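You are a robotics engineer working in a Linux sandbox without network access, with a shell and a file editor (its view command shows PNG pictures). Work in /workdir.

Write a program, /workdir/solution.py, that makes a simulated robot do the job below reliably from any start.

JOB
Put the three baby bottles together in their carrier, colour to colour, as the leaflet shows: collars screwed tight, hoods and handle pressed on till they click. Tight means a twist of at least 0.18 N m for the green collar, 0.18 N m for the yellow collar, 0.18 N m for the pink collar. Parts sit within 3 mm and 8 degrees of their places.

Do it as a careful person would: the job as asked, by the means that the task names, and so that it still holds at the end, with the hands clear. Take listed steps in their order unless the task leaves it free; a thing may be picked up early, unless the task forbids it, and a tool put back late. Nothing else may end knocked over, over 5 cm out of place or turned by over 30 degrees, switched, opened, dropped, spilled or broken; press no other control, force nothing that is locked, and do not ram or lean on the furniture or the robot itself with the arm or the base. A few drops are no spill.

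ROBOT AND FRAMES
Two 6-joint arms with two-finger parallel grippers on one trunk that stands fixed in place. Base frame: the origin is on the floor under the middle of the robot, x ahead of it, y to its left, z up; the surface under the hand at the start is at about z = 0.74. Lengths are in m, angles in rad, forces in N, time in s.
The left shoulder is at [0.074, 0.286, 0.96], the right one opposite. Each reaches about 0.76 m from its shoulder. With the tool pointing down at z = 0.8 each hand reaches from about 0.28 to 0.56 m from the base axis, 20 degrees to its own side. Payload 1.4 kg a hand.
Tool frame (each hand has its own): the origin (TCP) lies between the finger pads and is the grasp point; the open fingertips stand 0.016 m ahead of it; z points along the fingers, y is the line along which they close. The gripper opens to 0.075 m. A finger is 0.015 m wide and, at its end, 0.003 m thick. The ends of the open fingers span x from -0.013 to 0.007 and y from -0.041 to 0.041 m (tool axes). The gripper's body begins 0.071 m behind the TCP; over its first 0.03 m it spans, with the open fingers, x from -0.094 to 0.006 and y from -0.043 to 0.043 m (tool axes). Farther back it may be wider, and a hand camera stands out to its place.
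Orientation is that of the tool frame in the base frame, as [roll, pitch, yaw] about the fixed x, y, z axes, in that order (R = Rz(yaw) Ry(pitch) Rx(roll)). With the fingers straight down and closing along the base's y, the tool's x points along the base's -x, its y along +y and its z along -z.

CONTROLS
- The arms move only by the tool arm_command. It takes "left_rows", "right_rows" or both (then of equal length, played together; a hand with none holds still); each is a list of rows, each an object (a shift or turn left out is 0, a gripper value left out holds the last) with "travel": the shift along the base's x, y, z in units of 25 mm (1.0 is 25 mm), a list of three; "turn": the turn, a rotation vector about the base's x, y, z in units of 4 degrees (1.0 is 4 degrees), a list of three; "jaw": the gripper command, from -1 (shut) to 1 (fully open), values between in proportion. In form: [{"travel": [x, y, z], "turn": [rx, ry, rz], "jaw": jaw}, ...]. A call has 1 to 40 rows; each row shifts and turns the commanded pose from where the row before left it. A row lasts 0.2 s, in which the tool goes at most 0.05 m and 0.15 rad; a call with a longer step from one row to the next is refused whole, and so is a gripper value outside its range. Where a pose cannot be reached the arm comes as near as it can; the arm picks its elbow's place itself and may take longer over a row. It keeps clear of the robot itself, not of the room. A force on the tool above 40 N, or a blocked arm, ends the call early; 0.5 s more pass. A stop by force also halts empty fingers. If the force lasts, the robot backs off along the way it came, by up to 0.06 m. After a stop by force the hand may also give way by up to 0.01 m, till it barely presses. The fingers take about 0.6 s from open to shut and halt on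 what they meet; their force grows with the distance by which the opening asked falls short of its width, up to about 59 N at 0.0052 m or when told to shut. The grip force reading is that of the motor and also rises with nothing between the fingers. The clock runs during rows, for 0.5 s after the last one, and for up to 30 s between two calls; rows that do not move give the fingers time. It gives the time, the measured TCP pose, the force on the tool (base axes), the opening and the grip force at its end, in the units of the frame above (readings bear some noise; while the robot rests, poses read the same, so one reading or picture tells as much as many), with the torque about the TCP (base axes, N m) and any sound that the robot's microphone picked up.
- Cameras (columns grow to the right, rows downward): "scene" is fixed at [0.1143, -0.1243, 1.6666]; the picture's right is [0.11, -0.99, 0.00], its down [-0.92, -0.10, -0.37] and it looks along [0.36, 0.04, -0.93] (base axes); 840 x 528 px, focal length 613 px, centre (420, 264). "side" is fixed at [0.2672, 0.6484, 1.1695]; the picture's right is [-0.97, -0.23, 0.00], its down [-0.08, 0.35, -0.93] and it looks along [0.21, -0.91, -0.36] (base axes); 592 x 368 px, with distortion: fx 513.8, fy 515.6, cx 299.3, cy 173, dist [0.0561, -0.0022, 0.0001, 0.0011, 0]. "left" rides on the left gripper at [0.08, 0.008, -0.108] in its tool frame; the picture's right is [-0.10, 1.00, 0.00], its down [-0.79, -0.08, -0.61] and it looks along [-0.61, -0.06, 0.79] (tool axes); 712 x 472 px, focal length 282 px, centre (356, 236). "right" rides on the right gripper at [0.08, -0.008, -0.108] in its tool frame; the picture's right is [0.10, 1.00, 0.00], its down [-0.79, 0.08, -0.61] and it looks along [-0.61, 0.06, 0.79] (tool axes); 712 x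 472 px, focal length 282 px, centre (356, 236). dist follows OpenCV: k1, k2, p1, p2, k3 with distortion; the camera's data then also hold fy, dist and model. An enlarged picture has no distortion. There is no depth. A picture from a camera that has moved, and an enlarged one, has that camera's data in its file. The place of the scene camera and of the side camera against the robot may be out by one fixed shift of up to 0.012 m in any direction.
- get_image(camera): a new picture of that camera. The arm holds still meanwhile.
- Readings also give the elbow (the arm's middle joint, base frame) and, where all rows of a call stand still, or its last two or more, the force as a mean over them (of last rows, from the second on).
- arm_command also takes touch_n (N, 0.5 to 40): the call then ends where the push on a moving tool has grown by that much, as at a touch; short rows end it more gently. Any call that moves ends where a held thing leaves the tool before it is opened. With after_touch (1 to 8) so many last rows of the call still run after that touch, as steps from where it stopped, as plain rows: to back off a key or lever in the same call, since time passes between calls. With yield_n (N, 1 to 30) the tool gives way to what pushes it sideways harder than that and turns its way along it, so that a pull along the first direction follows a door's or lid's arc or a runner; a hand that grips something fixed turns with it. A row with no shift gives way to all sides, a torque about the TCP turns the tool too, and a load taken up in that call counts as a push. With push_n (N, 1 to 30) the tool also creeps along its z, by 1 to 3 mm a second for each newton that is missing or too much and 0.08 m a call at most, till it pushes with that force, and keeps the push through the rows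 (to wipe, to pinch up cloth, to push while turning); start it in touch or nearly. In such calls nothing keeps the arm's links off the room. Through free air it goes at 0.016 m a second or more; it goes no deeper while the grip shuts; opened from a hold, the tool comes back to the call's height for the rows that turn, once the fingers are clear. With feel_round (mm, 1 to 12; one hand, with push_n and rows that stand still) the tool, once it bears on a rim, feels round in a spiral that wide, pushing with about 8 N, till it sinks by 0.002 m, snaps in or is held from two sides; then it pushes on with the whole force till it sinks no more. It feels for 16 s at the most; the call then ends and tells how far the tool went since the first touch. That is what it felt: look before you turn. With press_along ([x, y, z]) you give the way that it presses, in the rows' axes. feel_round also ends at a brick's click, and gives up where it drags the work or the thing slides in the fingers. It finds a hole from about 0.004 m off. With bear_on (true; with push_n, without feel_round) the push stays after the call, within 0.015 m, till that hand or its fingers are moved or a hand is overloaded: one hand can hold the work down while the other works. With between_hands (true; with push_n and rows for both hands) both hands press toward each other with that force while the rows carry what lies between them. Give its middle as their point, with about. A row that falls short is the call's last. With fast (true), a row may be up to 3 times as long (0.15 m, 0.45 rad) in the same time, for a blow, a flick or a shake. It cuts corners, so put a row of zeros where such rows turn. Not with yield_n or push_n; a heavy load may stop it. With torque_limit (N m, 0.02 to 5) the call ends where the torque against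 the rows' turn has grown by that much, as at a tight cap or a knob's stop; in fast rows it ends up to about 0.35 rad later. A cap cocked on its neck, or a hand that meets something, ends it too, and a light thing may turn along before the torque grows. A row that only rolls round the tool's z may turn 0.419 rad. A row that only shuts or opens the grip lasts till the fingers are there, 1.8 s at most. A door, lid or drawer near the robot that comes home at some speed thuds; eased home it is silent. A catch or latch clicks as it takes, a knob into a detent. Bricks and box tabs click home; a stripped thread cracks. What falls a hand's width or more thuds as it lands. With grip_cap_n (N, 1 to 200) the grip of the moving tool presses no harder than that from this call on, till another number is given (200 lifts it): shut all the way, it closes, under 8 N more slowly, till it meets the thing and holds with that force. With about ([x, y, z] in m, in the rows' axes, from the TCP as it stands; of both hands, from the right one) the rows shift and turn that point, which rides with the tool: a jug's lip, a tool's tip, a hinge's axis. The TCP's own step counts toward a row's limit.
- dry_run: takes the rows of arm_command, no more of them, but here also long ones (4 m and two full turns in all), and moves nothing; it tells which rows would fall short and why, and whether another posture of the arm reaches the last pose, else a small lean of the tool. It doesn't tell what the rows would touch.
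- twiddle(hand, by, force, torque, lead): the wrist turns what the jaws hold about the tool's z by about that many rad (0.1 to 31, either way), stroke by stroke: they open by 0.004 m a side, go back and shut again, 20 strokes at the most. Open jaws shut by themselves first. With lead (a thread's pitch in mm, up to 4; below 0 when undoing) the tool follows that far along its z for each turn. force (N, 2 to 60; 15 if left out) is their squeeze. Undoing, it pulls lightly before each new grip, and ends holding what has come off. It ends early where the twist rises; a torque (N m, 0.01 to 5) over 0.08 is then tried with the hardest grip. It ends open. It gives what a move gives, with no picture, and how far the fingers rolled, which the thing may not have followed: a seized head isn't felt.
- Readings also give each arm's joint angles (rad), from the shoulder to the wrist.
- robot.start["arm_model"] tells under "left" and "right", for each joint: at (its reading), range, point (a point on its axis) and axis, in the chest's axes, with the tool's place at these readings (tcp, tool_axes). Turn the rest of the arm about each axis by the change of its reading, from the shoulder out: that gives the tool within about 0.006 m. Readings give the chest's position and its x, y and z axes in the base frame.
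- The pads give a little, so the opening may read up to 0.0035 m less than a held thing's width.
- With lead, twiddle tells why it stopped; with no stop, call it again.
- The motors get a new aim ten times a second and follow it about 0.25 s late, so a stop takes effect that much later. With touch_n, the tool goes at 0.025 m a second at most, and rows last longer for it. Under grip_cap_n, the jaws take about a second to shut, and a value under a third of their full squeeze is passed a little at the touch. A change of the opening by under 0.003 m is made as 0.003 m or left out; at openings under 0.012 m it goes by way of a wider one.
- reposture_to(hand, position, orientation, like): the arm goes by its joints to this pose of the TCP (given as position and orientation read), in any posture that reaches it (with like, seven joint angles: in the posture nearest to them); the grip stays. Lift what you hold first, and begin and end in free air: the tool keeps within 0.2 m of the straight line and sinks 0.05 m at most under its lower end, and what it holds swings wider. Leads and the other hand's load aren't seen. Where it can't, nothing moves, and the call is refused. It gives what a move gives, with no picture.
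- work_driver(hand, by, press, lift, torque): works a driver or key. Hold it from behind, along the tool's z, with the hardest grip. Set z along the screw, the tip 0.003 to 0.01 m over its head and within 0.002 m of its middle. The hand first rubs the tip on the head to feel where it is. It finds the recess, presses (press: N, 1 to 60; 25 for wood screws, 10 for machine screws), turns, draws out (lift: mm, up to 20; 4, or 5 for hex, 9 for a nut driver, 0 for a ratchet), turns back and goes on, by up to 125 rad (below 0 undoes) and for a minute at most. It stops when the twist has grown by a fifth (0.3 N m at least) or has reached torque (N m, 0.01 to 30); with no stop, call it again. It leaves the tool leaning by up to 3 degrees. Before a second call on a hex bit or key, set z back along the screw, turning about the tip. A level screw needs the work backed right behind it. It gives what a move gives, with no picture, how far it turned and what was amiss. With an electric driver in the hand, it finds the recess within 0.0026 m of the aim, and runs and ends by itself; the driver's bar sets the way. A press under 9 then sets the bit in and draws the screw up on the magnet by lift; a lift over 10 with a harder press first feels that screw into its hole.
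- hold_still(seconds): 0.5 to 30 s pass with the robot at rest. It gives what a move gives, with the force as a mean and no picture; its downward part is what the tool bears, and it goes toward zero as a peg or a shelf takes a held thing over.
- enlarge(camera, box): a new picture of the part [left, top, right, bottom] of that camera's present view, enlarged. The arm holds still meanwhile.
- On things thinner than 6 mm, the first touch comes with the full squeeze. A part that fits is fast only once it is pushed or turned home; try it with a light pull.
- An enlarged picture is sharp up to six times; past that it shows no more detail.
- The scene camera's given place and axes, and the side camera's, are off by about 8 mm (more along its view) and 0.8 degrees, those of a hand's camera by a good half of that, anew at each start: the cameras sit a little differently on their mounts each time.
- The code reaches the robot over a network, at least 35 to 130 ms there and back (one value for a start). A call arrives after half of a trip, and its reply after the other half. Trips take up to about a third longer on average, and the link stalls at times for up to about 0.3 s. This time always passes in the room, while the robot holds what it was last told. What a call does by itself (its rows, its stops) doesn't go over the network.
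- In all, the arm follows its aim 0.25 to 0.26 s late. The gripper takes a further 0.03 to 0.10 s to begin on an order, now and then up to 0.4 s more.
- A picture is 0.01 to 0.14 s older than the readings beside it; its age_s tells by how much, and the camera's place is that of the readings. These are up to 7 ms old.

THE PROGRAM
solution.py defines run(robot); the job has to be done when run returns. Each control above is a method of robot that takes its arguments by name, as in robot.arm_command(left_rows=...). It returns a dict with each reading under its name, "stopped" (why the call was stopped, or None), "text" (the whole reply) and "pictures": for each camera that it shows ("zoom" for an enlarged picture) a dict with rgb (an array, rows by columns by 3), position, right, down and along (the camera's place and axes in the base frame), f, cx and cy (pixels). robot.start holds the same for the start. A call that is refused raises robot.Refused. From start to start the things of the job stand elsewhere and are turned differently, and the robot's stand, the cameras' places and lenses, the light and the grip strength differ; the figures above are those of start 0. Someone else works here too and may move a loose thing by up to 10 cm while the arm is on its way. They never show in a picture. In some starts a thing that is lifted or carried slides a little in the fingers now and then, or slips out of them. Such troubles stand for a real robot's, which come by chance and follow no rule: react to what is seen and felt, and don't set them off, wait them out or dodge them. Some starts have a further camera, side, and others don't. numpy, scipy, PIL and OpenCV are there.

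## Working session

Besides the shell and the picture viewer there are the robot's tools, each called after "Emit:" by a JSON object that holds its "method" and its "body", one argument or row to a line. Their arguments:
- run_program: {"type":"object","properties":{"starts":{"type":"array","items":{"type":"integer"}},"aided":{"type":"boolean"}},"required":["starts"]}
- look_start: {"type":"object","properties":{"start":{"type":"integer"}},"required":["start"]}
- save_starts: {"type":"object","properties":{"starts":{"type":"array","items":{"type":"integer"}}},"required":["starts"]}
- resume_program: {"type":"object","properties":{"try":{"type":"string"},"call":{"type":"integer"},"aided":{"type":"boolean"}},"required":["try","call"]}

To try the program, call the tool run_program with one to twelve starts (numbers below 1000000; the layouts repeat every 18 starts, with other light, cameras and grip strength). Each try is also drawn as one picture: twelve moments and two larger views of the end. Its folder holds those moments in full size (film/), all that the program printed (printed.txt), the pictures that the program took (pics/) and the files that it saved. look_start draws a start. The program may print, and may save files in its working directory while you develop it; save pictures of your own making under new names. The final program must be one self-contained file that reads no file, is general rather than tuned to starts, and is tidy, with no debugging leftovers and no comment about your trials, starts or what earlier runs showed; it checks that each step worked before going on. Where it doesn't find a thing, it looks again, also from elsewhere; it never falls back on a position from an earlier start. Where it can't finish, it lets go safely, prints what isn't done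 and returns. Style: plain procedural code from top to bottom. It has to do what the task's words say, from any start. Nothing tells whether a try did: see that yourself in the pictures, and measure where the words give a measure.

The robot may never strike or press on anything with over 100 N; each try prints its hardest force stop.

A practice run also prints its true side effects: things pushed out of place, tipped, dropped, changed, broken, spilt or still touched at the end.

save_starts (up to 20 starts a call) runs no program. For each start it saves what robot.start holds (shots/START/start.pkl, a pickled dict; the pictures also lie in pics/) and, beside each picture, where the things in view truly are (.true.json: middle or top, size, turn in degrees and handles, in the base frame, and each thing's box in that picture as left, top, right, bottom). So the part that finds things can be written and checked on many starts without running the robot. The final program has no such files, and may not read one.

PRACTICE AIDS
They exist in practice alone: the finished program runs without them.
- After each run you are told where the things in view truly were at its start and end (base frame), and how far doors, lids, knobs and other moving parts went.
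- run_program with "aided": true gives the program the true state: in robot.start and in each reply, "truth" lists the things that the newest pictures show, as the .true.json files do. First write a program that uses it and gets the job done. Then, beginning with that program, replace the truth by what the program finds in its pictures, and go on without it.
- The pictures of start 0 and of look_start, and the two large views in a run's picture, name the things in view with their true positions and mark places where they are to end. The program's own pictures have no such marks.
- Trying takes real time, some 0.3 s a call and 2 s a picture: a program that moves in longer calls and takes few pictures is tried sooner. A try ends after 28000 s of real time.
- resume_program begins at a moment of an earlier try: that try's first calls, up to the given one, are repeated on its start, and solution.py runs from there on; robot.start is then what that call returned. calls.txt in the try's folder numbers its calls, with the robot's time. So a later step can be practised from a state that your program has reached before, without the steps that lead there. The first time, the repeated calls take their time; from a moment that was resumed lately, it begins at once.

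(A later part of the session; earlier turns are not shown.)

```bash
cd /workdir; cat -n src/h_hands.py
```

```text
     1	from g_plan import *
     2	# ---------------------------------------------------------------- taking, carrying and letting go
     3	
     4	def travel(hand, goal, width=None):
     5	    """Takes a hand to the goal by a clear route, and on the way its jaws to a width. True if it got there."""
     6	    way = route(hand, goal, body_of(hand, max(width or 0, opening(hand))))
     7	    dev('travel' if way is not None else 'NO ROUTE', hand, goal[:3, 3], job.get('route'), None if way is None else len(way))  # DEV
     8	    if way is None or move(hand, way, 0.045, jaw=None if width is None else jaw_for(width)):
     9	        return False
    10	    return distance_to(hand, goal) < 0.015
    11	
    12	
    13	def lift(hand, height):
    14	    return move(hand, [raised(tool_pose(hand), height)], 0.01)
    15	
    16	
    17	def rest(hand):
    18	    """Takes a hand out of the way."""
    19	    for _ in range(3):
    20	        if np.linalg.norm((tool_pose(hand) - rest_pose(hand))[:3, 3]) < 0.04 or travel(hand, rest_pose(hand), 0.075):
    21	            return
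    22	        lift(hand, 0.04)
    23	    raise RuntimeError(f'the {hand} hand finds no way back')
    24	
    25	
    26	def watch(hand, parts, middle):
    27	    """Brings an idle hand's camera to bear on the parts."""
    28	    return any(travel(hand, T, 0.075) for T in best_lookout(hand, parts, middle))
    29	
    30	
    31	def holds(hand, grip):
    32	    return opening(hand) > 0.6 * grip['width'] and job['reply'][hand + '_gripper_force'] > 1
    33	
    34	
    35	def sight_of(part):
    36	    """How much a picture must take in to show a part with some room round it."""
    37	    return 0.025 + 0.6 * SHAPES[part['kind']]['height']
    38	
    39	
    40	def forget(part):
    41	    """The part isn't where it was thought to be, and has to be found again."""
    42	    dev('FORGET', part['name'], part_pose(part)[:3, 3])  # DEV
    43	    pass_to(part, None)
    44	    part['loose'] = True
    45	    job['parts'].remove(part)
    46	
    47	
    48	def balk(part, carry):
    49	    """Notes a grip that has failed."""
    50	    dev('BALK', part['name'], carry['hand'], part['fit'], job['reply']['stopped'])  # DEV
    51	    part['balks'].append(dict(carry, place=middle_of(part)))
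    52	
    53	
    54	def reach_round(part, grip, carry):
    55	    """Brings the open fingers round a part. False if that has to be planned anew."""
    56	    hand, above = carry['hand'], headroom(part, grip)
    57	
    58	    def goal(height):
    59	        point, turns = grip_point(part, grip), turns_for(hand, part)
    60	        return raised(grasp_pose(point, grip, heading(hand, point) + turns[abs(turns - carry['turn']).argmin()], carry['tilt']), height)
    61	
    62	    rest(OTHER[hand])
    63	    if not travel(hand, goal(above + 0.013), grip['open']):
    64	        balk(part, carry)
    65	        return False
    66	    if review(look(hand)):
    67	        return False
    68	    if not shows(part) and not look_at([part], [hand], middle_of(part), sight_of(part)):
    69	        watch(OTHER[hand], [part], middle_of(part))
    70	        if not look_at([part], [OTHER[hand]], middle_of(part), sight_of(part)):
    71	            part['guesses'] = [part_pose(part)]
    72	            forget(part)
    73	            return False
    74	    if not move(hand, [goal(above), goal(0.006)], 0.01) and look_at([part], [hand], grip_point(part, grip) + grip['tip'] * UP, 0.06):
    75	        come_onto(hand, goal(0))
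    76	        dev('at', part['name'], hand, 'tilt %.0f turn %.0f' % (carry['tilt'] / DEG, carry['turn'] / DEG), 'miss', (goal(0) - tool_pose(hand))[:3, 3] * 1e3, '%.2f' % part['fit'])  # DEV
    77	        if distance_to(hand, goal(0)) < 0.0035:
    78	            return True
    79	    balk(part, carry)
    80	    lift(hand, above)
    81	    return False
    82	
    83	
    84	def see_held(part, cameras):
    85	    """Finds how a part sits in the fingers, however it may have slid. False if it isn't there."""
    86	    for slide in (0.001, 0.004, 0.01):
    87	        loosen(part, [slide] * 3 + [20 * slide] * 2 + [0])
    88	        if look_at([part], cameras, middle_of(part), sight_of(part)):
    89	            return True
    90	    return False
    91	
    92	
    93	def lift_clear(part):
    94	    """Lifts a held part straight up till it is clear of what it stood on or in."""
    95	    room, points = room_for(part['holder']), apply(part_pose(part), part_points(part))
    96	    clear = (height for height in np.arange(0.03, 0.08, 0.01) if gap_to_parts(room, points + height * UP).min() > 0.008)
    97	    return lift(part['holder'], next(clear, 0.03))
    98	
    99	
   100	def take(part, grip, carry):
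   101	    """Picks a part up. True if it is then in the fingers."""
   102	    hand = carry['hand']
   103	    if not reach_round(part, grip, carry):
   104	        return False
   105	    start, place, widest = tool_pose(hand), part_pose(part), grip['width'] + 0.006 if upright(part) else 0.075
   106	    set_jaws(hand, 0, grip_cap_n=grip['force'])
   107	    if not holds(hand, grip) or opening(hand) > widest:
   108	        balk(part, carry)
   109	    else:
   110	        loosen(part, [0.0015, 0.0015, 0.0003, 0.02, 0.02, 0])
   111	        pass_to(part, hand)
   112	        if not lift_clear(part) and holds(hand, grip) and see_held(part, [hand]):
   113	            dev('held', in_hand(part)[:3, 3] * 1e3, part_pose(part)[:2, 2] / DEG, opening(hand), '%.2f' % part['fit'])  # DEV
   114	            return True
   115	        if holds(hand, grip):
   116	            move(hand, [raised(start, 0.002)], 0.006)
   117	    dev('NOT HELD', part['name'], opening(hand), job['reply'][hand + '_gripper_force'], part['fit'])  # DEV
   118	    let_go(hand, part, grip)
   119	    lift(hand, 0.04)
   120	    part['guesses'] = [place]
   121	    forget(part)
   122	    return False
   123	
   124	
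   125	def let_go(hand, part, grip):
   126	    pass_to(part, None)
   127	    set_jaws(hand, min(max(opening(hand), grip['width']) + 0.014, grip['open']))
   128	
   129	
   130	def set_down(part, grip, spots):
   131	    """Stands a held part on a free spot of the table, to be found again there or wherever it has slipped to."""
   132	    hand = part['holder']
   133	    while spots and holds(hand, grip):
   134	        cost, goal, spot = best_set_down(hand, part, in_hand(part), spots)
   135	        dev('set down', cost, spot)  # DEV
   136	        spots = [other for other in spots if other[1] is not spot] if np.isfinite(cost) else []
   137	        if np.isfinite(cost) and travel(hand, raised(goal, 0.03)) and holds(hand, grip):
   138	            see_held(part, [hand])
   139	            creep(hand, raised(best_set_down(hand, part, in_hand(part), [(0, spot)])[1], 0.001))
   140	            part['guesses'] = [pose(spot)]
   141	            break
   142	    else:
   143	        if holds(hand, grip):
   144	            move(hand, [raised(tool_pose(hand), TABLE - heights(part).min())], 0.005, touch_n=8)
   145	    let_go(hand, part, grip)
   146	    lift(hand, np.clip(heights(part).max() - tool_pose(hand)[2, 3] + 0.04, 0.04, 0.1))
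   147	    forget(part)
   148	
   149	
   150	def off_seat(part, seat):
   151	    """How far a part is beside its seat, how far above it, and how much it leans."""
   152	    T = part_pose(part)
   153	    miss = T[:3, 3] - seat_point(seat)
   154	    return np.linalg.norm(miss[:2]), miss[2], np.arccos(min(T[2, 2], 1))
   155	
   156	
   157	def look_at_seat(part, seat, reach):
   158	    """Looks at a part and its base from two sides."""
   159	    middle = part_pose(part)[:3, 3] + 0.005 * UP
   160	    return look_at([part, seat['base']], HANDS, middle, reach)
   161	
   162	
   163	def over_seat(part, seat, height):
   164	    """The tool pose that holds a part upright at this height over its seat."""
   165	    return hold_pose(in_hand(part), seat_point(seat) + height * UP, seat['yaw'])
   166	
   167	
   168	def has_room(part, grip, seat):
   169	    """Whether the hand can stand a part on its seat as it now sits in the fingers."""
   170	    if not np.isfinite(holding_costs(part, grip, seat, [seat['yaw']])[0]): dev('NO ROOM', part['name'], upright_tilt(in_hand(part)) / DEG)  # DEV
   171	    return np.isfinite(holding_costs(part, grip, seat, [seat['yaw']])[0])
   172	
   173	
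   174	def bring_over(part, grip, seat):
   175	    """Carries a held part to just over its seat, and has the other hand watch. False if that doesn't work out."""
   176	    hand = part['holder']
   177	    for _ in range(3):
   178	        seat['yaw'] = best_yaw(part, grip, seat)
   179	        if not has_room(part, grip, seat):
   180	            return False
   181	        arrived = travel(hand, over_seat(part, seat, seat['clears'] + 0.018))
   182	        if not holds(hand, grip):
   183	            dev('LOST', part['name'], part_pose(part)[:3, 3])  # DEV
   184	            return False
   185	        if arrived:
   186	            watch(OTHER[hand], [part, seat['base']], seat_point(seat) + seat['meets'] * UP)
   187	            loosen(seat['base'], [0.001, 0.001, 0, 0, 0, 0.01 * (seat['base']['kind'] == 'carrier')])
   188	            loosen(part, [0.001] * 3 + [0.02, 0.02, 0])
   189	            if look_at_seat(part, seat, 0.09) and has_room(part, grip, seat):
   190	                return True
   191	        dev('NOT OVER', arrived, part['fit'], seat['base']['fit'])  # DEV
   192	        if not see_held(part, [hand]):
   193	            return False
   194	        look_at([seat['base']], HANDS)
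   195	        if any(review(look(camera)) for camera in HANDS) or not arrived or not has_room(part, grip, seat):
   196	            rest(OTHER[hand])
   197	    return False
   198	
   199	
   200	def line_up(part, grip, seat, tolerance):
   201	    """Brings a held part right over its seat, all but touching. True when it is there."""
   202	    hand = part['holder']
   203	    aside, above, _ = off_seat(part, seat)
   204	    if aside > 0.003:
   205	        settle(hand, over_seat(part, seat, above), 0.003, 2)
   206	    for attempt in range(8):
   207	        if not has_room(part, grip, seat):
   208	            return False
   209	        home_in(hand, over_seat(part, seat, seat['meets'] + seat['gap']), in_hand(part)[:3, 3])
   210	        if clicked(seat):
   211	            return True
   212	        if not holds(hand, grip):
   213	            dev('LOST', part['name'], part_pose(part)[:3, 3])  # DEV
   214	            return False
   215	        loosen(part, [0.0002] * 3 + [0.004, 0.004, 0])
   216	        loosen(seat['base'], [0.0003, 0.0003, 0, 0, 0, 0])
   217	        dev('  pre', (part_pose(part)[:3, 3] - seat_point(seat) - seat['meets'] * UP) * 1e3, quiet=True)  # DEV
   218	        seen = look_at_seat(part, seat, seat['sight'])
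   219	        aside, above, lean = off_seat(part, seat)
   220	        dev('  off', (part_pose(part)[:3, 3] - seat_point(seat) - seat['meets'] * UP) * 1e3, '%.1f' % (lean / DEG), seen, '%.2f %.2f' % (part['fit'], seat['base']['fit']))  # DEV
   221	        if seen and aside < tolerance * (1 + attempt / 8) and above - seat['meets'] < seat['gap'] + 0.002 and lean < 3 * DEG:
   222	            return True
   223	        if not seen and not see_held(part, HANDS):
   224	            return False
   225	    return False
   226	
   227	
   228	def sits(part, seat):
   229	    """Looks whether a part that was let go sits properly on its seat."""
   230	    part['guesses'] = [pose(seat_point(seat) + height * UP) for height in (0, seat['meets'])]
   231	    for doubt in (1, 3):
   232	        put_at(part, pose(seat_point(seat)), doubt * np.array([0.0015, 0.0015, 0.003, 0.05, 0.05, 0]))
   233	        if look_at_seat(part, seat, seat['sight']):
   234	            aside, above, lean = off_seat(part, seat)
   235	            good = aside < seat['play'] and abs(above) < seat['proud'] and lean < 5 * DEG
   236	            dev('sits' if good else 'ASKEW', part['name'], '%.1f %.1f %.1f' % (aside * 1e3, above * 1e3, lean / DEG), '%.2f' % part['fit'], truth=part)  # DEV
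   237	            return good
   238	    forget(part)
   239	    return False
   240	
   241	
   242	def drop_on(part, grip, seat):
   243	    """Lets a light part fall the last bit onto its seat. True if it then sits there."""
   244	    if not line_up(part, grip, seat, 0.00055):
   245	        return False
   246	    let_go(part['holder'], part, grip)
   247	    return sits(part, seat)
   248	
   249	
   250	def lower_into(part, grip, seat, height):
   251	    """Lowers a held part into or onto its seat, to this height above it. True if it got there."""
   252	    hand = part['holder']
   253	    for _ in range(4):
   254	        if not line_up(part, grip, seat, 0.0009):
   255	            return False
   256	        move(hand, [over_seat(part, seat, height)], 0.004)
   257	        loosen(part, [0.001] * 3 + [0.02, 0.02, 0])
   258	        loosen(seat['base'], [0.001, 0.001, 0, 0, 0, 0.01])
   259	        look_at_seat(part, seat, seat['sight'])
   260	        above = off_seat(part, seat)[1]
   261	        dev('lowered', '%.1f' % (above * 1e3), job['reply'][hand + '_ft_force'])  # DEV
   262	        if clicked(seat) or above < height + 0.005 and holds(hand, grip):
   263	            return True
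   264	        lift(hand, seat['meets'] + seat['gap'] - above + 0.004)
   265	    return False
```

```bash
cd /workdir; cat -n src/i_steps.py
```

```text
     1	from h_hands import *
     2	# ---------------------------------------------------------------- finding the kit
     3	
     4	# heading outwards in degrees, and distance from the arm's base
     5	OVERVIEWS = ((-12, 0.3), (-45, 0.36), (10, 0.3), (-25, 0.41), (-58, 0.33))
     6	
     7	
     8	def overview_pose(hand, outwards, distance):
     9	    return hand_at(hand, outwards * DEG * SIDE[hand], distance, 1.0, 12 * DEG)
    10	
    11	
    12	def see_fingers(hand):
    13	    """Learns from the fingers' outline how the hand's camera sits."""
    14	    observe(close_up(hand, tool_pose(hand)[:3, 3], 0.06), [add_part('fingers', 'black', np.eye(4), np.zeros(6), hand)])
    15	
    16	
    17	def survey():
    18	    """Finds the kit, and ties both arms' estimates to it."""
    19	    for hand in HANDS:
    20	        rest(hand)
    21	    find(sharp_picture('scene'), missing(), 0.7)
    22	    for hand in HANDS:
    23	        for outwards, distance in OVERVIEWS[:2]:
    24	            travel(hand, overview_pose(hand, outwards, distance), 0.075)
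    25	            see_fingers(hand)
    26	            view = look(hand)
    27	            review(view)
    28	            find(view, missing(), 0.7)
    29	        rest(hand)
    30	    search(False)
    31	    mark_patch()
    32	
    33	
    34	def nearest_hands(point):
    35	    return sorted(HANDS, key=lambda hand: np.linalg.norm(point - arm_base(hand)))
    36	
    37	
    38	def look_closely(part, fallen):
    39	    """Checks from near by that a part which was just found is one, and which way up it is."""
    40	    middle = middle_of(part)
    41	    for hand in nearest_hands(middle):
    42	        rest(OTHER[hand])
    43	        if watch(hand, [part], middle):
    44	            look(hand)
    45	            view = close_up(hand, middle_of(part), 0.02 + sight_of(part))
    46	            job['parts'].remove(part)
    47	            if not any(try_place(view, part, T, True) for T in part['guesses']):
    48	                find(view, [part], fallen=fallen, area=middle[:2] + np.array([[-0.05], [0.05]]))
    49	            dev('closely', part['name'], part in job['parts'], part_pose(part)[:3, 3], part_pose(part)[:3, 2], view=view, truth=part)  # DEV
    50	            if part not in job['parts']:
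    51	                job['mistaken'].append((part['name'], middle))
    52	            elif part_pose(part)[2, 2] > 0.995 and abs(part_pose(part)[2, 3] - TABLE) < 0.004:
    53	                stands_at(part, TABLE)
    54	            return
    55	
    56	
    57	def search(fallen):
    58	    """Looks for whatever is missing, from one place after another."""
    59	    for camera, place in 2 * ([('scene', None)] + [(hand, place) for place in OVERVIEWS for hand in HANDS]):
    60	        wanted = missing()
    61	        if not wanted:
    62	            break
    63	        for hand in HANDS:
    64	            if hand != camera:
    65	                rest(hand)
    66	        if place is None or travel(camera, overview_pose(camera, *place), 0.075):
    67	            view = sharp_picture(camera)
    68	            observe(view, job['parts'])
    69	            review(view)
    70	            for part in wanted:
    71	                any(try_place(view, part, T, True) for T in part['guesses'])
    72	            find(view, missing(), fallen=fallen)
    73	            dev('searched', camera, [part['name'] for part in missing()], view=view)  # DEV
    74	            for part in wanted:
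    75	                if part in job['parts'] and part['kind'] != 'carrier':
    76	                    look_closely(part, fallen)
    77	    job['mistaken'] = []
    78	
    79	
    80	# ---------------------------------------------------------------- the joints
    81	
    82	HOOD_TOP = 45 * MM
    83	PITCH = 3 * MM
    84	COLLAR_HOME = 101.5 * MM
    85	ROLL_LIMIT = 1.75
    86	
    87	
    88	def join(part, bottle, foot):
    89	    """From now on the part is a piece of the bottle."""
    90	    bottle['pieces'].append(part['pieces'][0][:2] + (foot,))
    91	    job['parts'], job['kit'] = ([other for other in job[name] if other is not part] for name in ('parts', 'kit'))
    92	
    93	
    94	def split(bottle):
    95	    """Takes the bottle's topmost piece to be a part of its own again."""
    96	    kind, colour, foot = bottle['pieces'].pop()
    97	    part = add_part(kind, colour, part_pose(bottle) @ pose(foot), [0.0015, 0.0015, 0.0007, 0.01, 0.01, 0])
    98	    job['parts'].append(part)
    99	    job['kit'].append(part)
   100	    return part
   101	
   102	
   103	def on_bottle(part, bottle):
   104	    return apply(inverse(part_pose(bottle)), part_pose(part)[:3, 3])
   105	
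   106	
   107	def check_in_ring(bottle, seat):
   108	    """Looks whether a bottle stands properly in its ring. If not, it counts as loose."""
   109	    bottle['loose'] = True
   110	    loosen(seat['base'], [0.001, 0.001, 0, 0, 0, 0.01])
   111	    if sits(bottle, seat):
   112	        stands_at(bottle, TABLE + PLATE)
   113	        bottle['loose'] = False
   114	
   115	
   116	def stand_in_ring(bottle, grip, seat):
   117	    if lower_into(bottle, grip, seat, 0.001):
   118	        let_go(bottle['holder'], bottle, grip)
   119	        check_in_ring(bottle, seat)
   120	
   121	
   122	def still_stands(bottle):
   123	    """Goes to look at a bottle that was put in its ring. False if it has to be put there anew."""
   124	    seat = make_seat('bottle', the('carrier'), bottle['colour'])
   125	    for hand in HANDS:
   126	        rest(hand)
   127	    review(look('scene', seat_point(seat), 0.2))
   128	    for hand in nearest_hands(seat_point(seat)):
   129	        if watch(hand, [bottle, seat['base']], seat_point(seat) + 0.03 * UP):
   130	            look_at([seat['base']], [hand])
   131	            check_in_ring(bottle, seat)
   132	            break
   133	    return not bottle['loose']
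   134	
   135	
   136	def lay_on(part, grip, seat):
   137	    if drop_on(part, grip, seat):
   138	        join(part, seat['base'], seat['at'])
   139	
   140	
   141	def top_offset(bottle):
   142	    """How far off centre a bottle's topmost piece lies. None if it's gone or askew, and has to be laid on anew."""
   143	    foot, top = bottle['pieces'][-1][2] * UP, split(bottle)
   144	    if not any(look_at([top, bottle], HANDS, middle_of(top), reach) for reach in (0.045, 0.08)):
   145	        top['guesses'] = [part_pose(top)]
   146	        forget(top)
   147	        return None
   148	    off = on_bottle(top, bottle) * [1, 1, 0]
   149	    dev('top off', top['name'], off * 1e3, '%.2f' % top['fit'])  # DEV
   150	    if np.linalg.norm(off) > (0.0013 if top['kind'] == 'teat' else 0.0025):
   151	        return None
   152	    join(top, bottle, foot + off)
   153	    return off
   154	
   155	
   156	def lay_teat_on(teat, grip, seat):
   157	    if top_offset(seat['base']) is not None:
   158	        lay_on(teat, grip, seat)
   159	
   160	
   161	def lay_collar_on(collar, grip, seat):
   162	    """A collar only goes over a teat that lies well centred, and then draws it to the middle."""
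   163	    bottle, off = seat['base'], top_offset(seat['base'])
   164	    if off is not None and drop_on(collar, grip, dict(seat, at=seat['at'] + off / 2)):
   165	        bottle['pieces'][1:] = [(kind, colour, foot * UP) for kind, colour, foot in bottle['pieces'][1:]]
   166	        join(collar, bottle, seat['at'])
   167	
   168	
   169	def press_hood_on(hood, grip, seat):
   170	    """Lays a hood on its collar and presses it with the shut fingertips till it clicks."""
   171	    hand, bottle = hood['holder'], seat['base']
   172	    R = leaning(seat['yaw'], min(upright_tilt(in_hand(hood)), 60 * DEG))
   173	
   174	    def goal(height):
   175	        return pose(part_pose(hood)[:3, 3] + (HOOD_TOP + height) * UP - R @ FINGERTIP, R)
   176	
   177	    if drop_on(hood, grip, seat):
   178	        lift(hand, HOOD_TOP + 0.012)
   179	        move(hand, [goal(0.015)], jaw=-1, grip_cap_n=15)
   180	        for force in (15, 18, 22, 26):
   181	            look_at([hood], HANDS, goal(0)[:3, 3], 0.06)
   182	            creep(hand, goal(0.002))
   183	            move(hand, [goal(-0.001)], 0.002)
   184	            dev('  tip', (tool_pose(hand) - goal(0))[:3, 3] * 1e3, np.arccos(-R[2, 2]) / DEG)  # DEV
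   185	            press(hand, apply(tool_pose(hand), FINGERTIP), force)
   186	            move(hand, [goal(0.02)], 0.01)
   187	            loosen(bottle, [0.001, 0.001, 0, 0, 0, 0])
   188	            if not sits(hood, seat) or clicked(seat):
   189	                break
   190	    if clicked(seat):
   191	        join(hood, bottle, seat['at'])
   192	
   193	
   194	def press_handle_on(handle, grip, seat):
   195	    """Lets the handle down onto its peg, grips its knob hard and presses it till it clicks."""
   196	    hand = handle['holder']
   197	    if not lower_into(handle, grip, seat, 0.003):
   198	        return
   199	    let_go(hand, handle, grip)
   200	    for force in (19, 23, 27, 31):
   201	        loosen(seat['base'], [0.002, 0.002, 0, 0, 0, 0.02])
   202	        if clicked(seat) or not sits(handle, seat):
   203	            break
   204	        settle(hand, grasp_pose(grip_point(handle, grip), grip, seat['yaw'], np.arccos(-tool_pose(hand)[2, 2])), 0.002)
   205	        set_jaws(hand, 0, grip_cap_n=200)
   206	        if holds(hand, grip):
   207	            press(hand, seat_point(seat), force)
   208	        set_jaws(hand, grip['open'])
   209	    handle['loose'] = not clicked(seat)
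   210	
   211	
   212	def twist_on(bottle):
   213	    """Starts a collar on its thread by strokes about the upright, bearing down so that the bottle stays. True if it took."""
   214	    collar, grip = split(bottle), GRIPS['collar']
   215	    collar['balks'] = list(bottle['balks'])
   216	    stroke = longest_stroke(collar, bottle)
   217	    if not np.isfinite(stroke['cost']):
   218	        raise RuntimeError(f"no room to turn the {collar['name']}")
   219	    hand, yaw = stroke['hand'], heading(stroke['hand'], part_pose(collar)[:3, 3]) + stroke['turn']
   220	    angles = -np.arange(5 * DEG, stroke['span'] + DEG, 5 * DEG)
   221	    dev('strokes', stroke)  # DEV
   222	    started = False
   223	    if reach_round(collar, grip, stroke):
   224	        for turned in np.arange(stroke['span'], 720 * DEG, stroke['span']):
   225	            set_jaws(hand, 0, grip_cap_n=30)
   226	            T, foot = tool_pose(hand), part_pose(collar)[:3, 3]
   227	            if abs(opening(hand) - grip['width']) < 0.003:
   228	                move(hand, [T] + [raised(turn_about(foot, angle * UP) @ T, angle * PITCH / (2 * np.pi)) for angle in angles],
   229	                     push=pressing(foot, 12))
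   230	                move(hand, [tool_pose(hand)])
   231	            set_jaws(hand, grip['open'])
   232	            loosen(collar, [0.002, 0.002, 0.0007, 0.01, 0.01, 0])
   233	            loosen(bottle, [0.001, 0.001, 0, 0, 0, 0])
   234	            loosen(the('carrier'), [0.0015, 0.0015, 0, 0, 0, 0.01])
   235	            look_at([collar, bottle], [hand], foot, 0.06)
   236	            dev('stroke', on_bottle(collar, bottle) * 1e3, '%.2f' % collar['fit'], truth=collar)  # DEV
   237	            started = turned > 230 * DEG and on_bottle(collar, bottle)[2] < ON_BOTTLE['collar'] - 0.0013
   238	            if started or not shows(collar) and not look_at([collar], [hand], foot, 0.09):
   239	                break
   240	            foot = part_pose(collar)[:3, 3]
   241	            move(hand, [grasp_pose(foot + 0.002 * UP, grip, yaw + angle, stroke['tilt']) for angle in np.r_[angles[::-2], 0]])
   242	            look(hand, foot, 0.06)
   243	            settle(hand, grasp_pose(part_pose(collar)[:3, 3], grip, yaw, stroke['tilt']), 0.0015, 3)
   244	        lift(hand, 0.06)
   245	        if not started and not shows(collar):
   246	            collar['guesses'] = [part_pose(collar)]
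   247	            forget(collar)
   248	    foot = on_bottle(collar, bottle)
   249	    if collar in job['parts'] and (started or np.linalg.norm(foot - ON_BOTTLE['collar'] * UP, np.inf) < 0.0025 or foot[2] < ON_BOTTLE['collar']):
   250	        join(collar, bottle, foot[2] * UP)
   251	        bottle['balks'] = collar['balks']
   252	    return started
   253	
   254	
   255	def station(bottle):
   256	    """A tool pose that holds the bottle out level, well over the table, where the other hand can turn it by its foot."""
   257	    hand, local = bottle['holder'], inverse(in_hand(bottle))
   258	    options = []
   259	    for x, y, z, bearing, slope in itertools.product((0.32, 0.38), (0.0, -0.06), (1.1, 1.16, 1.22), (60, 75), (0, 12, 24)):
   260	        axis = np.cos(slope * DEG) * level(bearing * DEG * SIDE[hand]) + np.sin(slope * DEG) * UP
   261	        feet = np.array([pose([x, y * SIDE[hand], z], turn_onto(UP, axis) @ rot(UP * roll)) for roll in np.arange(0, 360, 15) * DEG])
   262	        own = reach_slack(hand, feet @ local)
   263	        angles, other = joints_for(OTHER[hand], np.concatenate([feet @ pose(UP * depth) for depth in (0.012, -0.08)]))
   264	        options.append((min(own.max(), other[abs(angles[:, 5]) < ROLL_LIMIT + 0.1].min()) - 0.1 * z, feet[own.argmax()] @ local))
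   265	        job['st'] = max(job.get('st', (-9,)), (options[-1][0], x, y, z, bearing, slope, own.max(), options[-1][0] + 0.1 * z))  # DEV
   266	    return max(options, key=lambda option: option[0])[1]
   267	
   268	
   269	def roll(hand, angle, step, **options):
   270	    aim, count = job['aim'][hand], int(np.ceil(abs(angle) / step))
   271	    return command(hand, [aim @ pose(np.zeros(3), rot(UP * angle * (i + 1) / count)) for i in range(count)], **options)
   272	
   273	
   274	def wrist_roll(hand, T=None):
   275	    return posture(hand, read_pose(hand) if T is None else T)['angles'][5]
   276	
   277	
   278	def twist_felt(hand, axis):
   279	    return np.array(job['reply'][hand + '_moment']) @ axis
   280	
   281	
   282	def turn_bottle(hand, turner, axis, step):
   283	    """One stroke of the turning hand. True if the collar came up tight in it."""
   284	    idle = twist_felt(hand, axis)
   285	    set_jaws(turner, 0, grip_cap_n=45)
   286	    dev('grip', opening(turner), '%.2f %.2f' % (idle, twist_felt(hand, axis)), job['reply'][hand + '_ft_force'], job['reply'][turner + '_ft_force'])  # DEV
   287	    while opening(turner) > 0.04 and wrist_roll(turner) < ROLL_LIMIT - 0.2:
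   288	        stopped = roll(turner, ROLL_LIMIT - wrist_roll(turner), step, torque_limit=0.2)
   289	        dev('rolled', '%.2f' % wrist_roll(turner), '%.2f %.2f' % (twist_felt(hand, axis) - idle, -twist_felt(turner, axis)), stopped)  # DEV
   290	        if not stopped:
   291	            break
   292	        for _ in range(16):
   293	            roll(turner, 0.025, 0.025)
   294	            held, turning = twist_felt(hand, axis) - idle, -twist_felt(turner, axis)
   295	            dev('  twist %.2f %.2f lag %.3f' % (held, turning, trail(turner)[5]))  # DEV
   296	            if (held > 0.28 and turning > 0.5) or turning > 0.75:
   297	                roll(turner, -0.15, 0.05)
   298	                return held > 0.2
   299	    return False
   300	
   301	
   302	def screw_tight(bottle, grip):
   303	    """One hand holds the collar while the other turns the bottle by its foot till both feel the twist."""
   304	    hand, turner = bottle['holder'], OTHER[bottle['holder']]
   305	    rest(turner)
   306	    if not travel(hand, station(bottle)) or not holds(hand, grip) or not see_held(bottle, [hand]):
   307	        return False
   308	    spin = min((pose(np.zeros(3), rot(UP * angle)) for angle in np.arange(0, 360, 5) * DEG),
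   309	               key=lambda spin: abs(wrist_roll(turner, part_pose(bottle) @ spin)))
   310	
   311	    def goal(back, turn=-ROLL_LIMIT):
   312	        T = part_pose(bottle) @ pose((0.012 - back) * UP) @ spin
   313	        return T @ pose(np.zeros(3), rot(UP * (turn - wrist_roll(turner, T))))
   314	
   315	    tight, to_go = False, (bottle['pieces'][-1][2][2] - COLLAR_HOME) / PITCH * 2 * np.pi
   316	    if travel(turner, goal(0.09), 0.075):
   317	        look_at([bottle], HANDS, middle_of(bottle), 0.1)
   318	        move(turner, [goal(0.04)], 0.01)
   319	        for stroke in range(1, 7):
   320	            if not holds(hand, grip) or not see_held(bottle, [hand]):
   321	                break
   322	            settle(turner, goal(0), 0.002, 3)
   323	            look(turner, part_pose(bottle)[:3, 3], 0.06)
   324	            settle(turner, goal(0), 0.0015, 3)
   325	            tight = turn_bottle(hand, turner, part_pose(bottle)[:3, 2], 0.12 if 2 * ROLL_LIMIT * stroke < to_go - 2 else 0.05)
   326	            set_jaws(turner, 0.075)
   327	            if tight:
   328	                break
   329	            roll(turner, -ROLL_LIMIT - wrist_roll(turner), 0.13)
   330	        move(turner, [goal(0.09, wrist_roll(turner))], 0.015)
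   331	    rest(turner)
   332	    return tight
   333	
   334	
   335	# ---------------------------------------------------------------- the job
   336	
   337	JOINTS = {'bottle': stand_in_ring, 'vent': lay_on, 'teat': lay_teat_on, 'collar': lay_collar_on, 'hood': press_hood_on, 'handle': press_handle_on}
   338	
   339	
   340	def has(bottle, kind):
   341	    return any(piece[0] == kind for piece in bottle['pieces'])
   342	
   343	
   344	def open_seats(kind):
   345	    """The seats that still wait for a part of this kind, by colour."""
   346	    if kind == 'handle':
   347	        return {'white': make_seat(kind, the('carrier'))} if the(kind)['loose'] else {}
   348	    bottles = {colour: the('bottle', colour) for colour in COLOURS}
   349	    if kind == 'bottle':
   350	        return {colour: make_seat(kind, the('carrier'), colour) for colour, bottle in bottles.items() if bottle['loose']}
   351	    return {colour: make_seat(kind, bottle) for colour, bottle in bottles.items() if not has(bottle, kind)}
   352	
   353	
   354	def loose_parts():
   355	    return [part for part in job['parts'] if part['loose'] and part['kind'] != 'carrier']
   356	
   357	
   358	def deliver(part, grip, seat):
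   359	    """Makes the joint of a held part; where that fails, the part is left on its seat or on the table for another try."""
   360	    hand = part['holder']
   361	    if bring_over(part, grip, seat):
   362	        dev(checkpoint='over')  # DEV
   363	        JOINTS[part['kind']](part, grip, seat)
   364	    if part['holder']:
   365	        lift_clear(part)
   366	        rest(OTHER[hand])
   367	        set_down(part, grip, free_spots(part, seat_point(seat)))
   368	    elif opening(hand) > 0.02:
   369	        lift(hand, max(headroom(part, grip), seat['clears']) + 0.013)
   370	
   371	
   372	def tighten(bottle):
   373	    """Starts a collar on its thread, then takes the bottle out by it, screws it tight and puts the bottle back."""
   374	    if not twist_on(bottle):
   375	        return
   376	    dev(checkpoint='twisted')  # DEV
   377	    kind, colour, foot = bottle['pieces'][-1]
   378	    grip = dict(GRIPS['collar'], tip=foot[2] + GRIPS['collar']['tip'], force=200)
   379	    costs = taking_costs(bottle, grip)
   380	    carry = best_carry(costs, costs)
   381	    if take(bottle, grip, carry):
   382	        bottle['loose'] = True
   383	        if screw_tight(bottle, grip):
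   384	            job['tight'].add(colour)
   385	            bottle['pieces'][-1] = (kind, colour, COLLAR_HOME * UP)
   386	        dev('tight' if colour in job['tight'] else 'NOT TIGHT', truth=bottle)  # DEV
   387	        if holds(carry['hand'], grip):
   388	            see_held(bottle, [carry['hand']])
   389	        deliver(bottle, grip, make_seat('bottle', the('carrier'), colour))
   390	
   391	
   392	def shift(part, avoid):
   393	    """Stands a part upright on a better spot of the table. False if there is no way to."""
   394	    spots = free_spots(part, avoid)
   395	    carry = best_shift(part, spots)
   396	    dev('SHIFT', part['name'], part_pose(part)[:3, 3], part_pose(part)[:3, 2], {k: v for k, v in carry.items() if k != 'grip'}, carry.get('grip', {}).get('tip'), checkpoint='shift')  # DEV
   397	    if np.isfinite(carry['cost']) and take(part, carry['grip'], carry):
   398	        set_down(part, carry['grip'], spots)
   399	    return np.isfinite(carry['cost'])
   400	
   401	
   402	def make_way(part):
   403	    """Moves a part that can't be carried straight to its seat, or else what stands in the way of taking it."""
   404	    place = middle_of(part)
   405	    if shift(part, place if upright(part) else np.zeros(3)):
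   406	        return
   407	    near = [other for other in loose_parts() if other is not part and np.linalg.norm(middle_of(other) - place) < 0.22]
   408	    near.sort(key=lambda other: np.linalg.norm(middle_of(other) - place) - can_take(part, [other]))
   409	    if not can_take(part, near) or not any(shift(other, place) for other in near):
   410	        raise RuntimeError(f"the {part['name']} is out of reach")
   411	
   412	
   413	def fit_one(kind, seats):
   414	    """Fits the easiest part of a kind."""
   415	    parts, grip = [part for part in loose_parts() if part['kind'] == kind], GRIPS[kind]
   416	    for part in parts:
   417	        if not upright(part):
   418	            return make_way(part)
   419	    if kind == 'bottle':
   420	        for part in loose_parts():
   421	            if part['kind'] != 'bottle' and upright(part) and not can_take(part, loose_parts(), True) and can_take(part, loose_parts()):
   422	                return make_way(part)
   423	    taking = [taking_costs(part, grip) for part in parts]
   424	    placing = {colour: placing_costs(seat, grip) for colour, seat in seats.items()}
   425	    pairings = [[(best_carry(costs, placing[colour]), part, seats[colour]) for part, costs, colour in zip(parts, taking, order)]
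   426	                for order in itertools.permutations(seats)
   427	                if all(part['colour'] == colour or part['colour'] not in COLOURS for part, colour in zip(parts, order))]
   428	    pairing = min(pairings, key=lambda pairs: sum(min(pair[0]['cost'], 20) for pair in pairs))
   429	    carry, part, seat = min(pairing, key=lambda pair: pair[0]['cost'])
   430	    dev('== next', part['name'], part_pose(part)[:2, 3], carry['hand'], '%.1f' % carry['cost'], checkpoint=kind)  # DEV
   431	    if carry['cost'] > 12:
   432	        return make_way(part)
   433	    if take(part, grip, carry):
   434	        deliver(part, grip, seat)
   435	        if kind in ON_BOTTLE and not has(seat['base'], kind):
   436	            still_stands(seat['base'])
   437	
   438	
   439	def advance():
   440	    """Does the next thing that the leaflet asks for. False when nothing is left."""
   441	    search(True)
   442	    if missing():
   443	        raise RuntimeError('not found: ' + ', '.join(part['name'] for part in missing()))
   444	    slack = [the('bottle', colour) for colour in COLOURS if has(the('bottle', colour), 'collar') and colour not in job['tight']]
   445	    for kind in JOINTS:
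   446	        if kind == 'collar' and slack:
   447	            tighten(slack[0])
   448	            return True
   449	        if open_seats(kind):
   450	            fit_one(kind, open_seats(kind))
   451	            return True
   452	    return False
   453	
   454	
   455	def leave_off():
   456	    """Puts down what a hand still holds and takes both hands clear."""
   457	    for part in [part for part in job['parts'] if part['holder']]:
   458	        set_down(part, GRIPS[part['kind']], free_spots(part, np.zeros(3)))
   459	    for hand in HANDS:
   460	        rest(hand)
   461	
   462	
   463	def attempt(step):
   464	    """Runs a step; whatever stops it, the program goes on. True if it ran to its end."""
   465	    try:
   466	        step()
   467	        return True
   468	    except Exception as trouble:
   469	        import traceback; dev('TROUBLE', traceback.format_exc()[-900:])  # DEV
   470	        print('Stopped:', trouble)
   471	        return False
   472	
   473	
   474	def assemble():
   475	    for _ in range(70):
   476	        if not advance() and all(still_stands(the('bottle', colour)) for colour in COLOURS):
   477	            return
   478	
   479	
   480	def run(robot):
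   481	    start_job(robot)
   482	    list_kit()
   483	    attempt(survey)
   484	    for _ in range(3):
   485	        finished = attempt(assemble)
   486	        attempt(leave_off)
   487	        if finished:
   488	            break
   489	    undone = [f'{colour} {kind}' for kind in JOINTS for colour in open_seats(kind)]
   490	    undone += [f'tightening the {colour} collar' for colour in COLOURS if colour not in job['tight']]
   491	    print('Not done: ' + ', '.join(undone) if undone else 'All three bottles are put together in the carrier.')
```

```bash
cd /workdir; cat dev/hooks.py dev/tools.py; cat lg.sh m.sh; cat /tmp/ed.py; ls dev; ls runs | tail -30
```

```text
from tools import *
import tools,traceback,os
KEEP=True
class Counting:
    def __init__(s,r,n=0): s.r=r; s.n=n; s.start=r.start; s.Refused=r.Refused; s.truth=None; s.spent={}
    def __getattr__(s,k):
        def f(**a):
            s.n+=1; t=time.time(); r=getattr(s.r,k)(**a); c=s.spent.setdefault(k,[0,0]); c[0]+=1; c[1]+=time.time()-t
            if r.get('truth'): s.truth=r['truth']
            return r
        return f
def fmt(a):
    if isinstance(a,np.ndarray): return np.array2string(a,precision=3 if abs(a).max()<1.3 and a.size==3 or a.size==2 and abs(a).max()<.8 else 1,suppress_small=True)
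    if isinstance(a,float): return ('%.4f' if abs(a)<.08 else '%.2f')%a
    if isinstance(a,dict): return ' '.join(f'{k}={fmt(v)}' for k,v in a.items())
    return str(a)
def install(robot,n=0,pictures=True):
    R=Counting(robot,n); log=open('log.txt','w'); T0=time.time()
    def hook(*a,view=None,quiet=False,truth=None,checkpoint=None,keep=False):
        s=' '.join(fmt(x) for x in a)
        if view is not None:
            if pictures or not quiet: draw(view,f'c{R.n} '+s[:60])
            s+=f" [v{job.get('n')} {view['camera']} "+' '.join(f"{p['kind'][:2]}{p['fit']:.2f}/{p['seen']}" for p in job['parts'] if p['seen'] and (view['f']>400 and view['camera']!='scene' or p['fit']<.5))+']'
        if keep and KEEP: tools.keep(view,'%03d'%job['n'])
        if truth is not None and R.truth:
            tp=[t for t in truth_parts(R.truth) if t[0]==truth['kind'] and t[1]==truth['colour']]
            if tp:
                t=min(tp,key=lambda t:np.linalg.norm(t[2][:3,3]-part_pose(truth)[:3,3]))[3]; s+=f" TRUE {t['centre'][:2]} z{t['foot_top_z'][0]} y{t['yaw']} t{t['tilt']}"
        if checkpoint:
            d={k:v for k,v in job.items() if k not in('robot','dev','reply')}; d['last']={k:v for k,v in job['reply'].items() if k not in('pictures','truth')}
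            pickle.dump(d,open(f'c{R.n}.pkl','wb')); s+=f' <{checkpoint} c{R.n}>'
        print(f"{time.time()-T0:.0f}s c{R.n} t{job['reply']['t']:.0f}",s,file=log,flush=True)
        if a and isinstance(a[0],str) and a[0].split()[0].isupper() and a[0]!='REPLY': print(f'c{R.n}',s[:200])
    job['dev']=hook
    return R,log,T0
def restore(R,path):
    d=pickle.load(open(path,'rb')); job.update(d); job.update(robot=R,reply=d['last'])
def guarded(f,robot,path=None,pictures=True):
    R,log,T0=install(robot,int(os.path.basename(path)[1:-4]) if path else 0,pictures)
    if path: restore(R,path)
    try: f(R)
    except Exception: s=traceback.format_exc(); print(s[-500:]); print(s,file=log)
    print('real %.0fs'%(time.time()-T0),'calls',R.n,'cpu %.0f'%time.process_time(),'rss',__import__('resource').getrusage(0).ru_maxrss//1000); log.close()
import sys,pickle,time; sys.path.insert(0,'/workdir/src'); sys.path.insert(0,'/workdir/dev')
from i_steps import *
np.set_printoptions(precision=2,suppress=True,linewidth=200)
def truth_parts(truth):
    out=[]
    for t in truth:
        w=t['name'].split(); kind={'insert':'vent'}.get(w[-1],w[-1])
        if kind not in SHAPES and kind!='carrier': continue
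        c={'vent':'blue','teat':'amber','carrier':'white'}.get(kind,w[0])
        out.append((kind,c,pose([t['centre'][0],t['centre'][1],t['foot_top_z'][0]],rot(UP*t['yaw']*DEG) if kind=='carrier' else np.eye(3)),t))
    return out
def from_truth(truth,s=0.001):
    for kind,c,T,t in truth_parts(truth):
        job['parts'].append(add_part(kind,c,T,[s,s,.0002,.001,.001,.01 if kind=='carrier' else 0]))
def draw(view,name,parts=None,scale=1):
    im=np.ascontiguousarray(np.clip(view['rgb'][:,:,::-1]*255,0,255).astype(np.uint8))
    if scale!=1: im=cv2.resize(im,None,fx=scale,fy=scale,interpolation=cv2.INTER_CUBIC)
    fr=all_frames(); view['T']=camera_frame(view['camera'],fr)[0]; pcs=solids(fr)
    for p in parts or job['parts']:
        T=part_frame(p,fr)[0]; u=None
        for c,e in visible_edges(view,p,fr,pcs):
            U=project(view,apply(T,e['points']))[0]
            for u in U: cv2.circle(im,tuple(int(t) for t in((u+.5)*scale-.5)*8),7,(0,0,255) if p['fit']>.5 else (255,255,0),-1,cv2.LINE_AA,3)
        if u is not None: cv2.putText(im,f"{p['fit']:.2f}",tuple(int(t) for t in U.mean(0)*scale),0,.45,(255,255,255),1,cv2.LINE_AA)
    job['n']=job.get('n',0)+1
    cv2.putText(im,f"{job['n']} {name}",(4,14),0,.5,(255,0,255),1,cv2.LINE_AA)
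    cv2.imwrite(f"v{job['n']:03d}.jpg",im,[1,88])
def save(name):
    pickle.dump({k:v for k,v in job.items() if k not in('robot','reply')},open(name+'.pkl','wb'))
def load(robot,path):
    job.update(pickle.load(open(path,'rb'))); job.update(robot=robot,reply=robot.start)
def get_part(kind,colour=None,near=None):
    c=[p for p in job['parts'] if p['kind']==kind and colour in(None,p['colour'])]
    if near is not None: c.sort(key=lambda p:np.linalg.norm(part_pose(p)[:2,3]-near[:2]))
    return c[0]
def truth_now(kind,near,cam='scene'):
    tr=[t for t in truth_parts(job['robot'].get_image(camera=cam)['truth']) if t[0]==kind]
    t=min(tr,key=lambda t:np.linalg.norm(t[2][:3,3]-near))[3]
    return {k:t[k] for k in('name','centre','yaw','tilt','foot_top_z')}
def status(h):
    r=job['reply']; return f"t{r['t']:.1f} F{np.round(r[h+'_ft_force'],1)} M{np.round(r[h+'_moment'],2)} w{r[h+'_width']} g{r[h+'_gripper_force']} {r['stopped'] or ''} {r.get('sound','')}"
def calibrate(hand):
    f=add_part('fingers','black',np.eye(4),np.zeros(6),hand)
    v=take_picture(hand,tool_pose(hand)[:3,3],2); observe(v,[f]); draw(v,'fingers',[f]); print(hand,'eye',job['x'][job['mount slot'][hand]]*1e3,f['fit'])
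def at(h,p,tilt,dyaw=0): p=np.array(p); return pose(p,leaning(heading(h,p)+dyaw*DEG,tilt*DEG))
def rep(p): T=part_pose(p); return f"{p['name']} {np.round(T[:3,3]*1e3,1)} tilt {np.round(T[:2,2]/DEG,1)} fit {p['fit']:.2f}/{p['seen']}"
def keep(view,name):
    job.setdefault('kept',[]); d={k:v for k,v in job.items() if k not in('robot','kept','log','dev')}; d['reply']={k:v for k,v in job['reply'].items() if k not in('pictures','truth')}
    v={k:view[k] for k in('camera','f','centre','T')}; v['rgb']=np.clip(view['rgb']*255,0,255).round().astype(np.uint8)
    pickle.dump((v,d),open(f"k_{name}.pkl",'wb'))
def unkeep(path):
    v,d=pickle.load(open(path,'rb')); job.clear(); job.update(d); v['rgb']=v['rgb'].astype(np.float32)/255; return v

def torques(h):
    r=job['reply']; T=read_pose(h); a=posture(h,T); J=np.c_[np.cross(a['axes'],T[:3,3]-a['points']),a['axes']]
    return J@np.r_[r[h+'_ft_force'],r[h+'_moment']]
def merge(base,p,z):
    base['pieces'].append((p['kind'],p['colour'],UP*z)); job['parts']=[q for q in job['parts'] if q is not p]

def truths(cam,names):
    tr=job['robot'].get_image(camera=cam)['truth']
    return ' | '.join(f"{t['name'].split()[-1]} {np.round(np.array(t['centre'][:2])*1e3).astype(int)} z{t['foot_top_z'][0]} y{t['yaw']} t{t['tilt']}" for n in names for t in tr if t['name']==n)
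#!/bin/bash
# lg.sh run [from-call] [to-call] : log without picture lines
f=$(ls -d runs/$1* | head -1)/log.txt
awk -v a=${2:-0} -v b=${3:-99999} '{c=substr($2,2)+0; if(c>=a&&c<=b)print}' $f | grep -v -E "${SKIP:-^[0-9]+s c[0-9]+ t[0-9]+ +(\[v|tried|travel)}" | sed 's/np.float64//g; s/  */ /g' | cut -c1-${W:-170}
#!/bin/bash
# m.sh run cols scale n1 n2 ... : montage of debug pictures
r=$1; c=$2; s=$3; shift 3; f=""
for n in "$@"; do f="$f $(ls runs/$r/v$(printf %03d $n).jpg)"; done
python3 -c "
import sys; sys.path.insert(0,'dev')
from mont import mont
mont(sys.argv[1:],$c,'view/a.png',$s)" $f
def sub(path, a, b, n=1):
    path='/workdir/src/'+path
    s=open(path).read(); assert s.count(a)>=1,(path,a); assert n==0 or s.count(a)==1,('many',path,a); open(path,'w').write(s.replace(a,b))
def swap(path, name, new):
    """replace top-level def"""
    import re
    path='/workdir/src/'+path
    s=open(path).read(); m=re.search(r'^def '+name+r'\(.*?(?=^\S|\Z)',s.replace('def '+name+'(','def '+name+'(',1),re.S|re.M)
    i=s.index('def '+name+'('); assert i==0 or s[i-1]=='\n'
    m=re.search(r'\n\n\n(?=\S)',s[i:]); j=i+m.start() if m else len(s.rstrip('\n'))
    open(path,'w').write(s[:i]+new.strip('\n')+s[j:] if new else s[:i]+s[j+3:])
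__pycache__
an1.py
an2.py
an3.py
an4.py
an5.py
an6.py
an_cal.py
an_line.py
bundle.py
fing.py
fing2.py
fitprof.py
handview.py
hooks.py
kin.py
lay.py
mont.py
mv.py
prof.py
rect.py
sim.py
sv.py
t_b.py
t_bulge.py
t_far.py
t_far2.py
t_find.py
t_fit.py
t_free.py
t_ov.py
t_refit.py
t_route.py
t_station.py
tools.py
vis.py
x_cal.py
x_handle.py
x_nudge.py
x_reach.py
040_start44
040_start45
041_start36
042_start37
042_start40
042_start45
043_start36
043_start39
043_start40
043_start45
044_start36
044_start39
044_start40
044_start45
045_start37
045_start39
045_start45
046_start2
047_start41
047_start42
047_start43
047_start46
047_start47
047_start48
047_start49
047_start50
047_start51
047_start52
048_start60
048_start64
```

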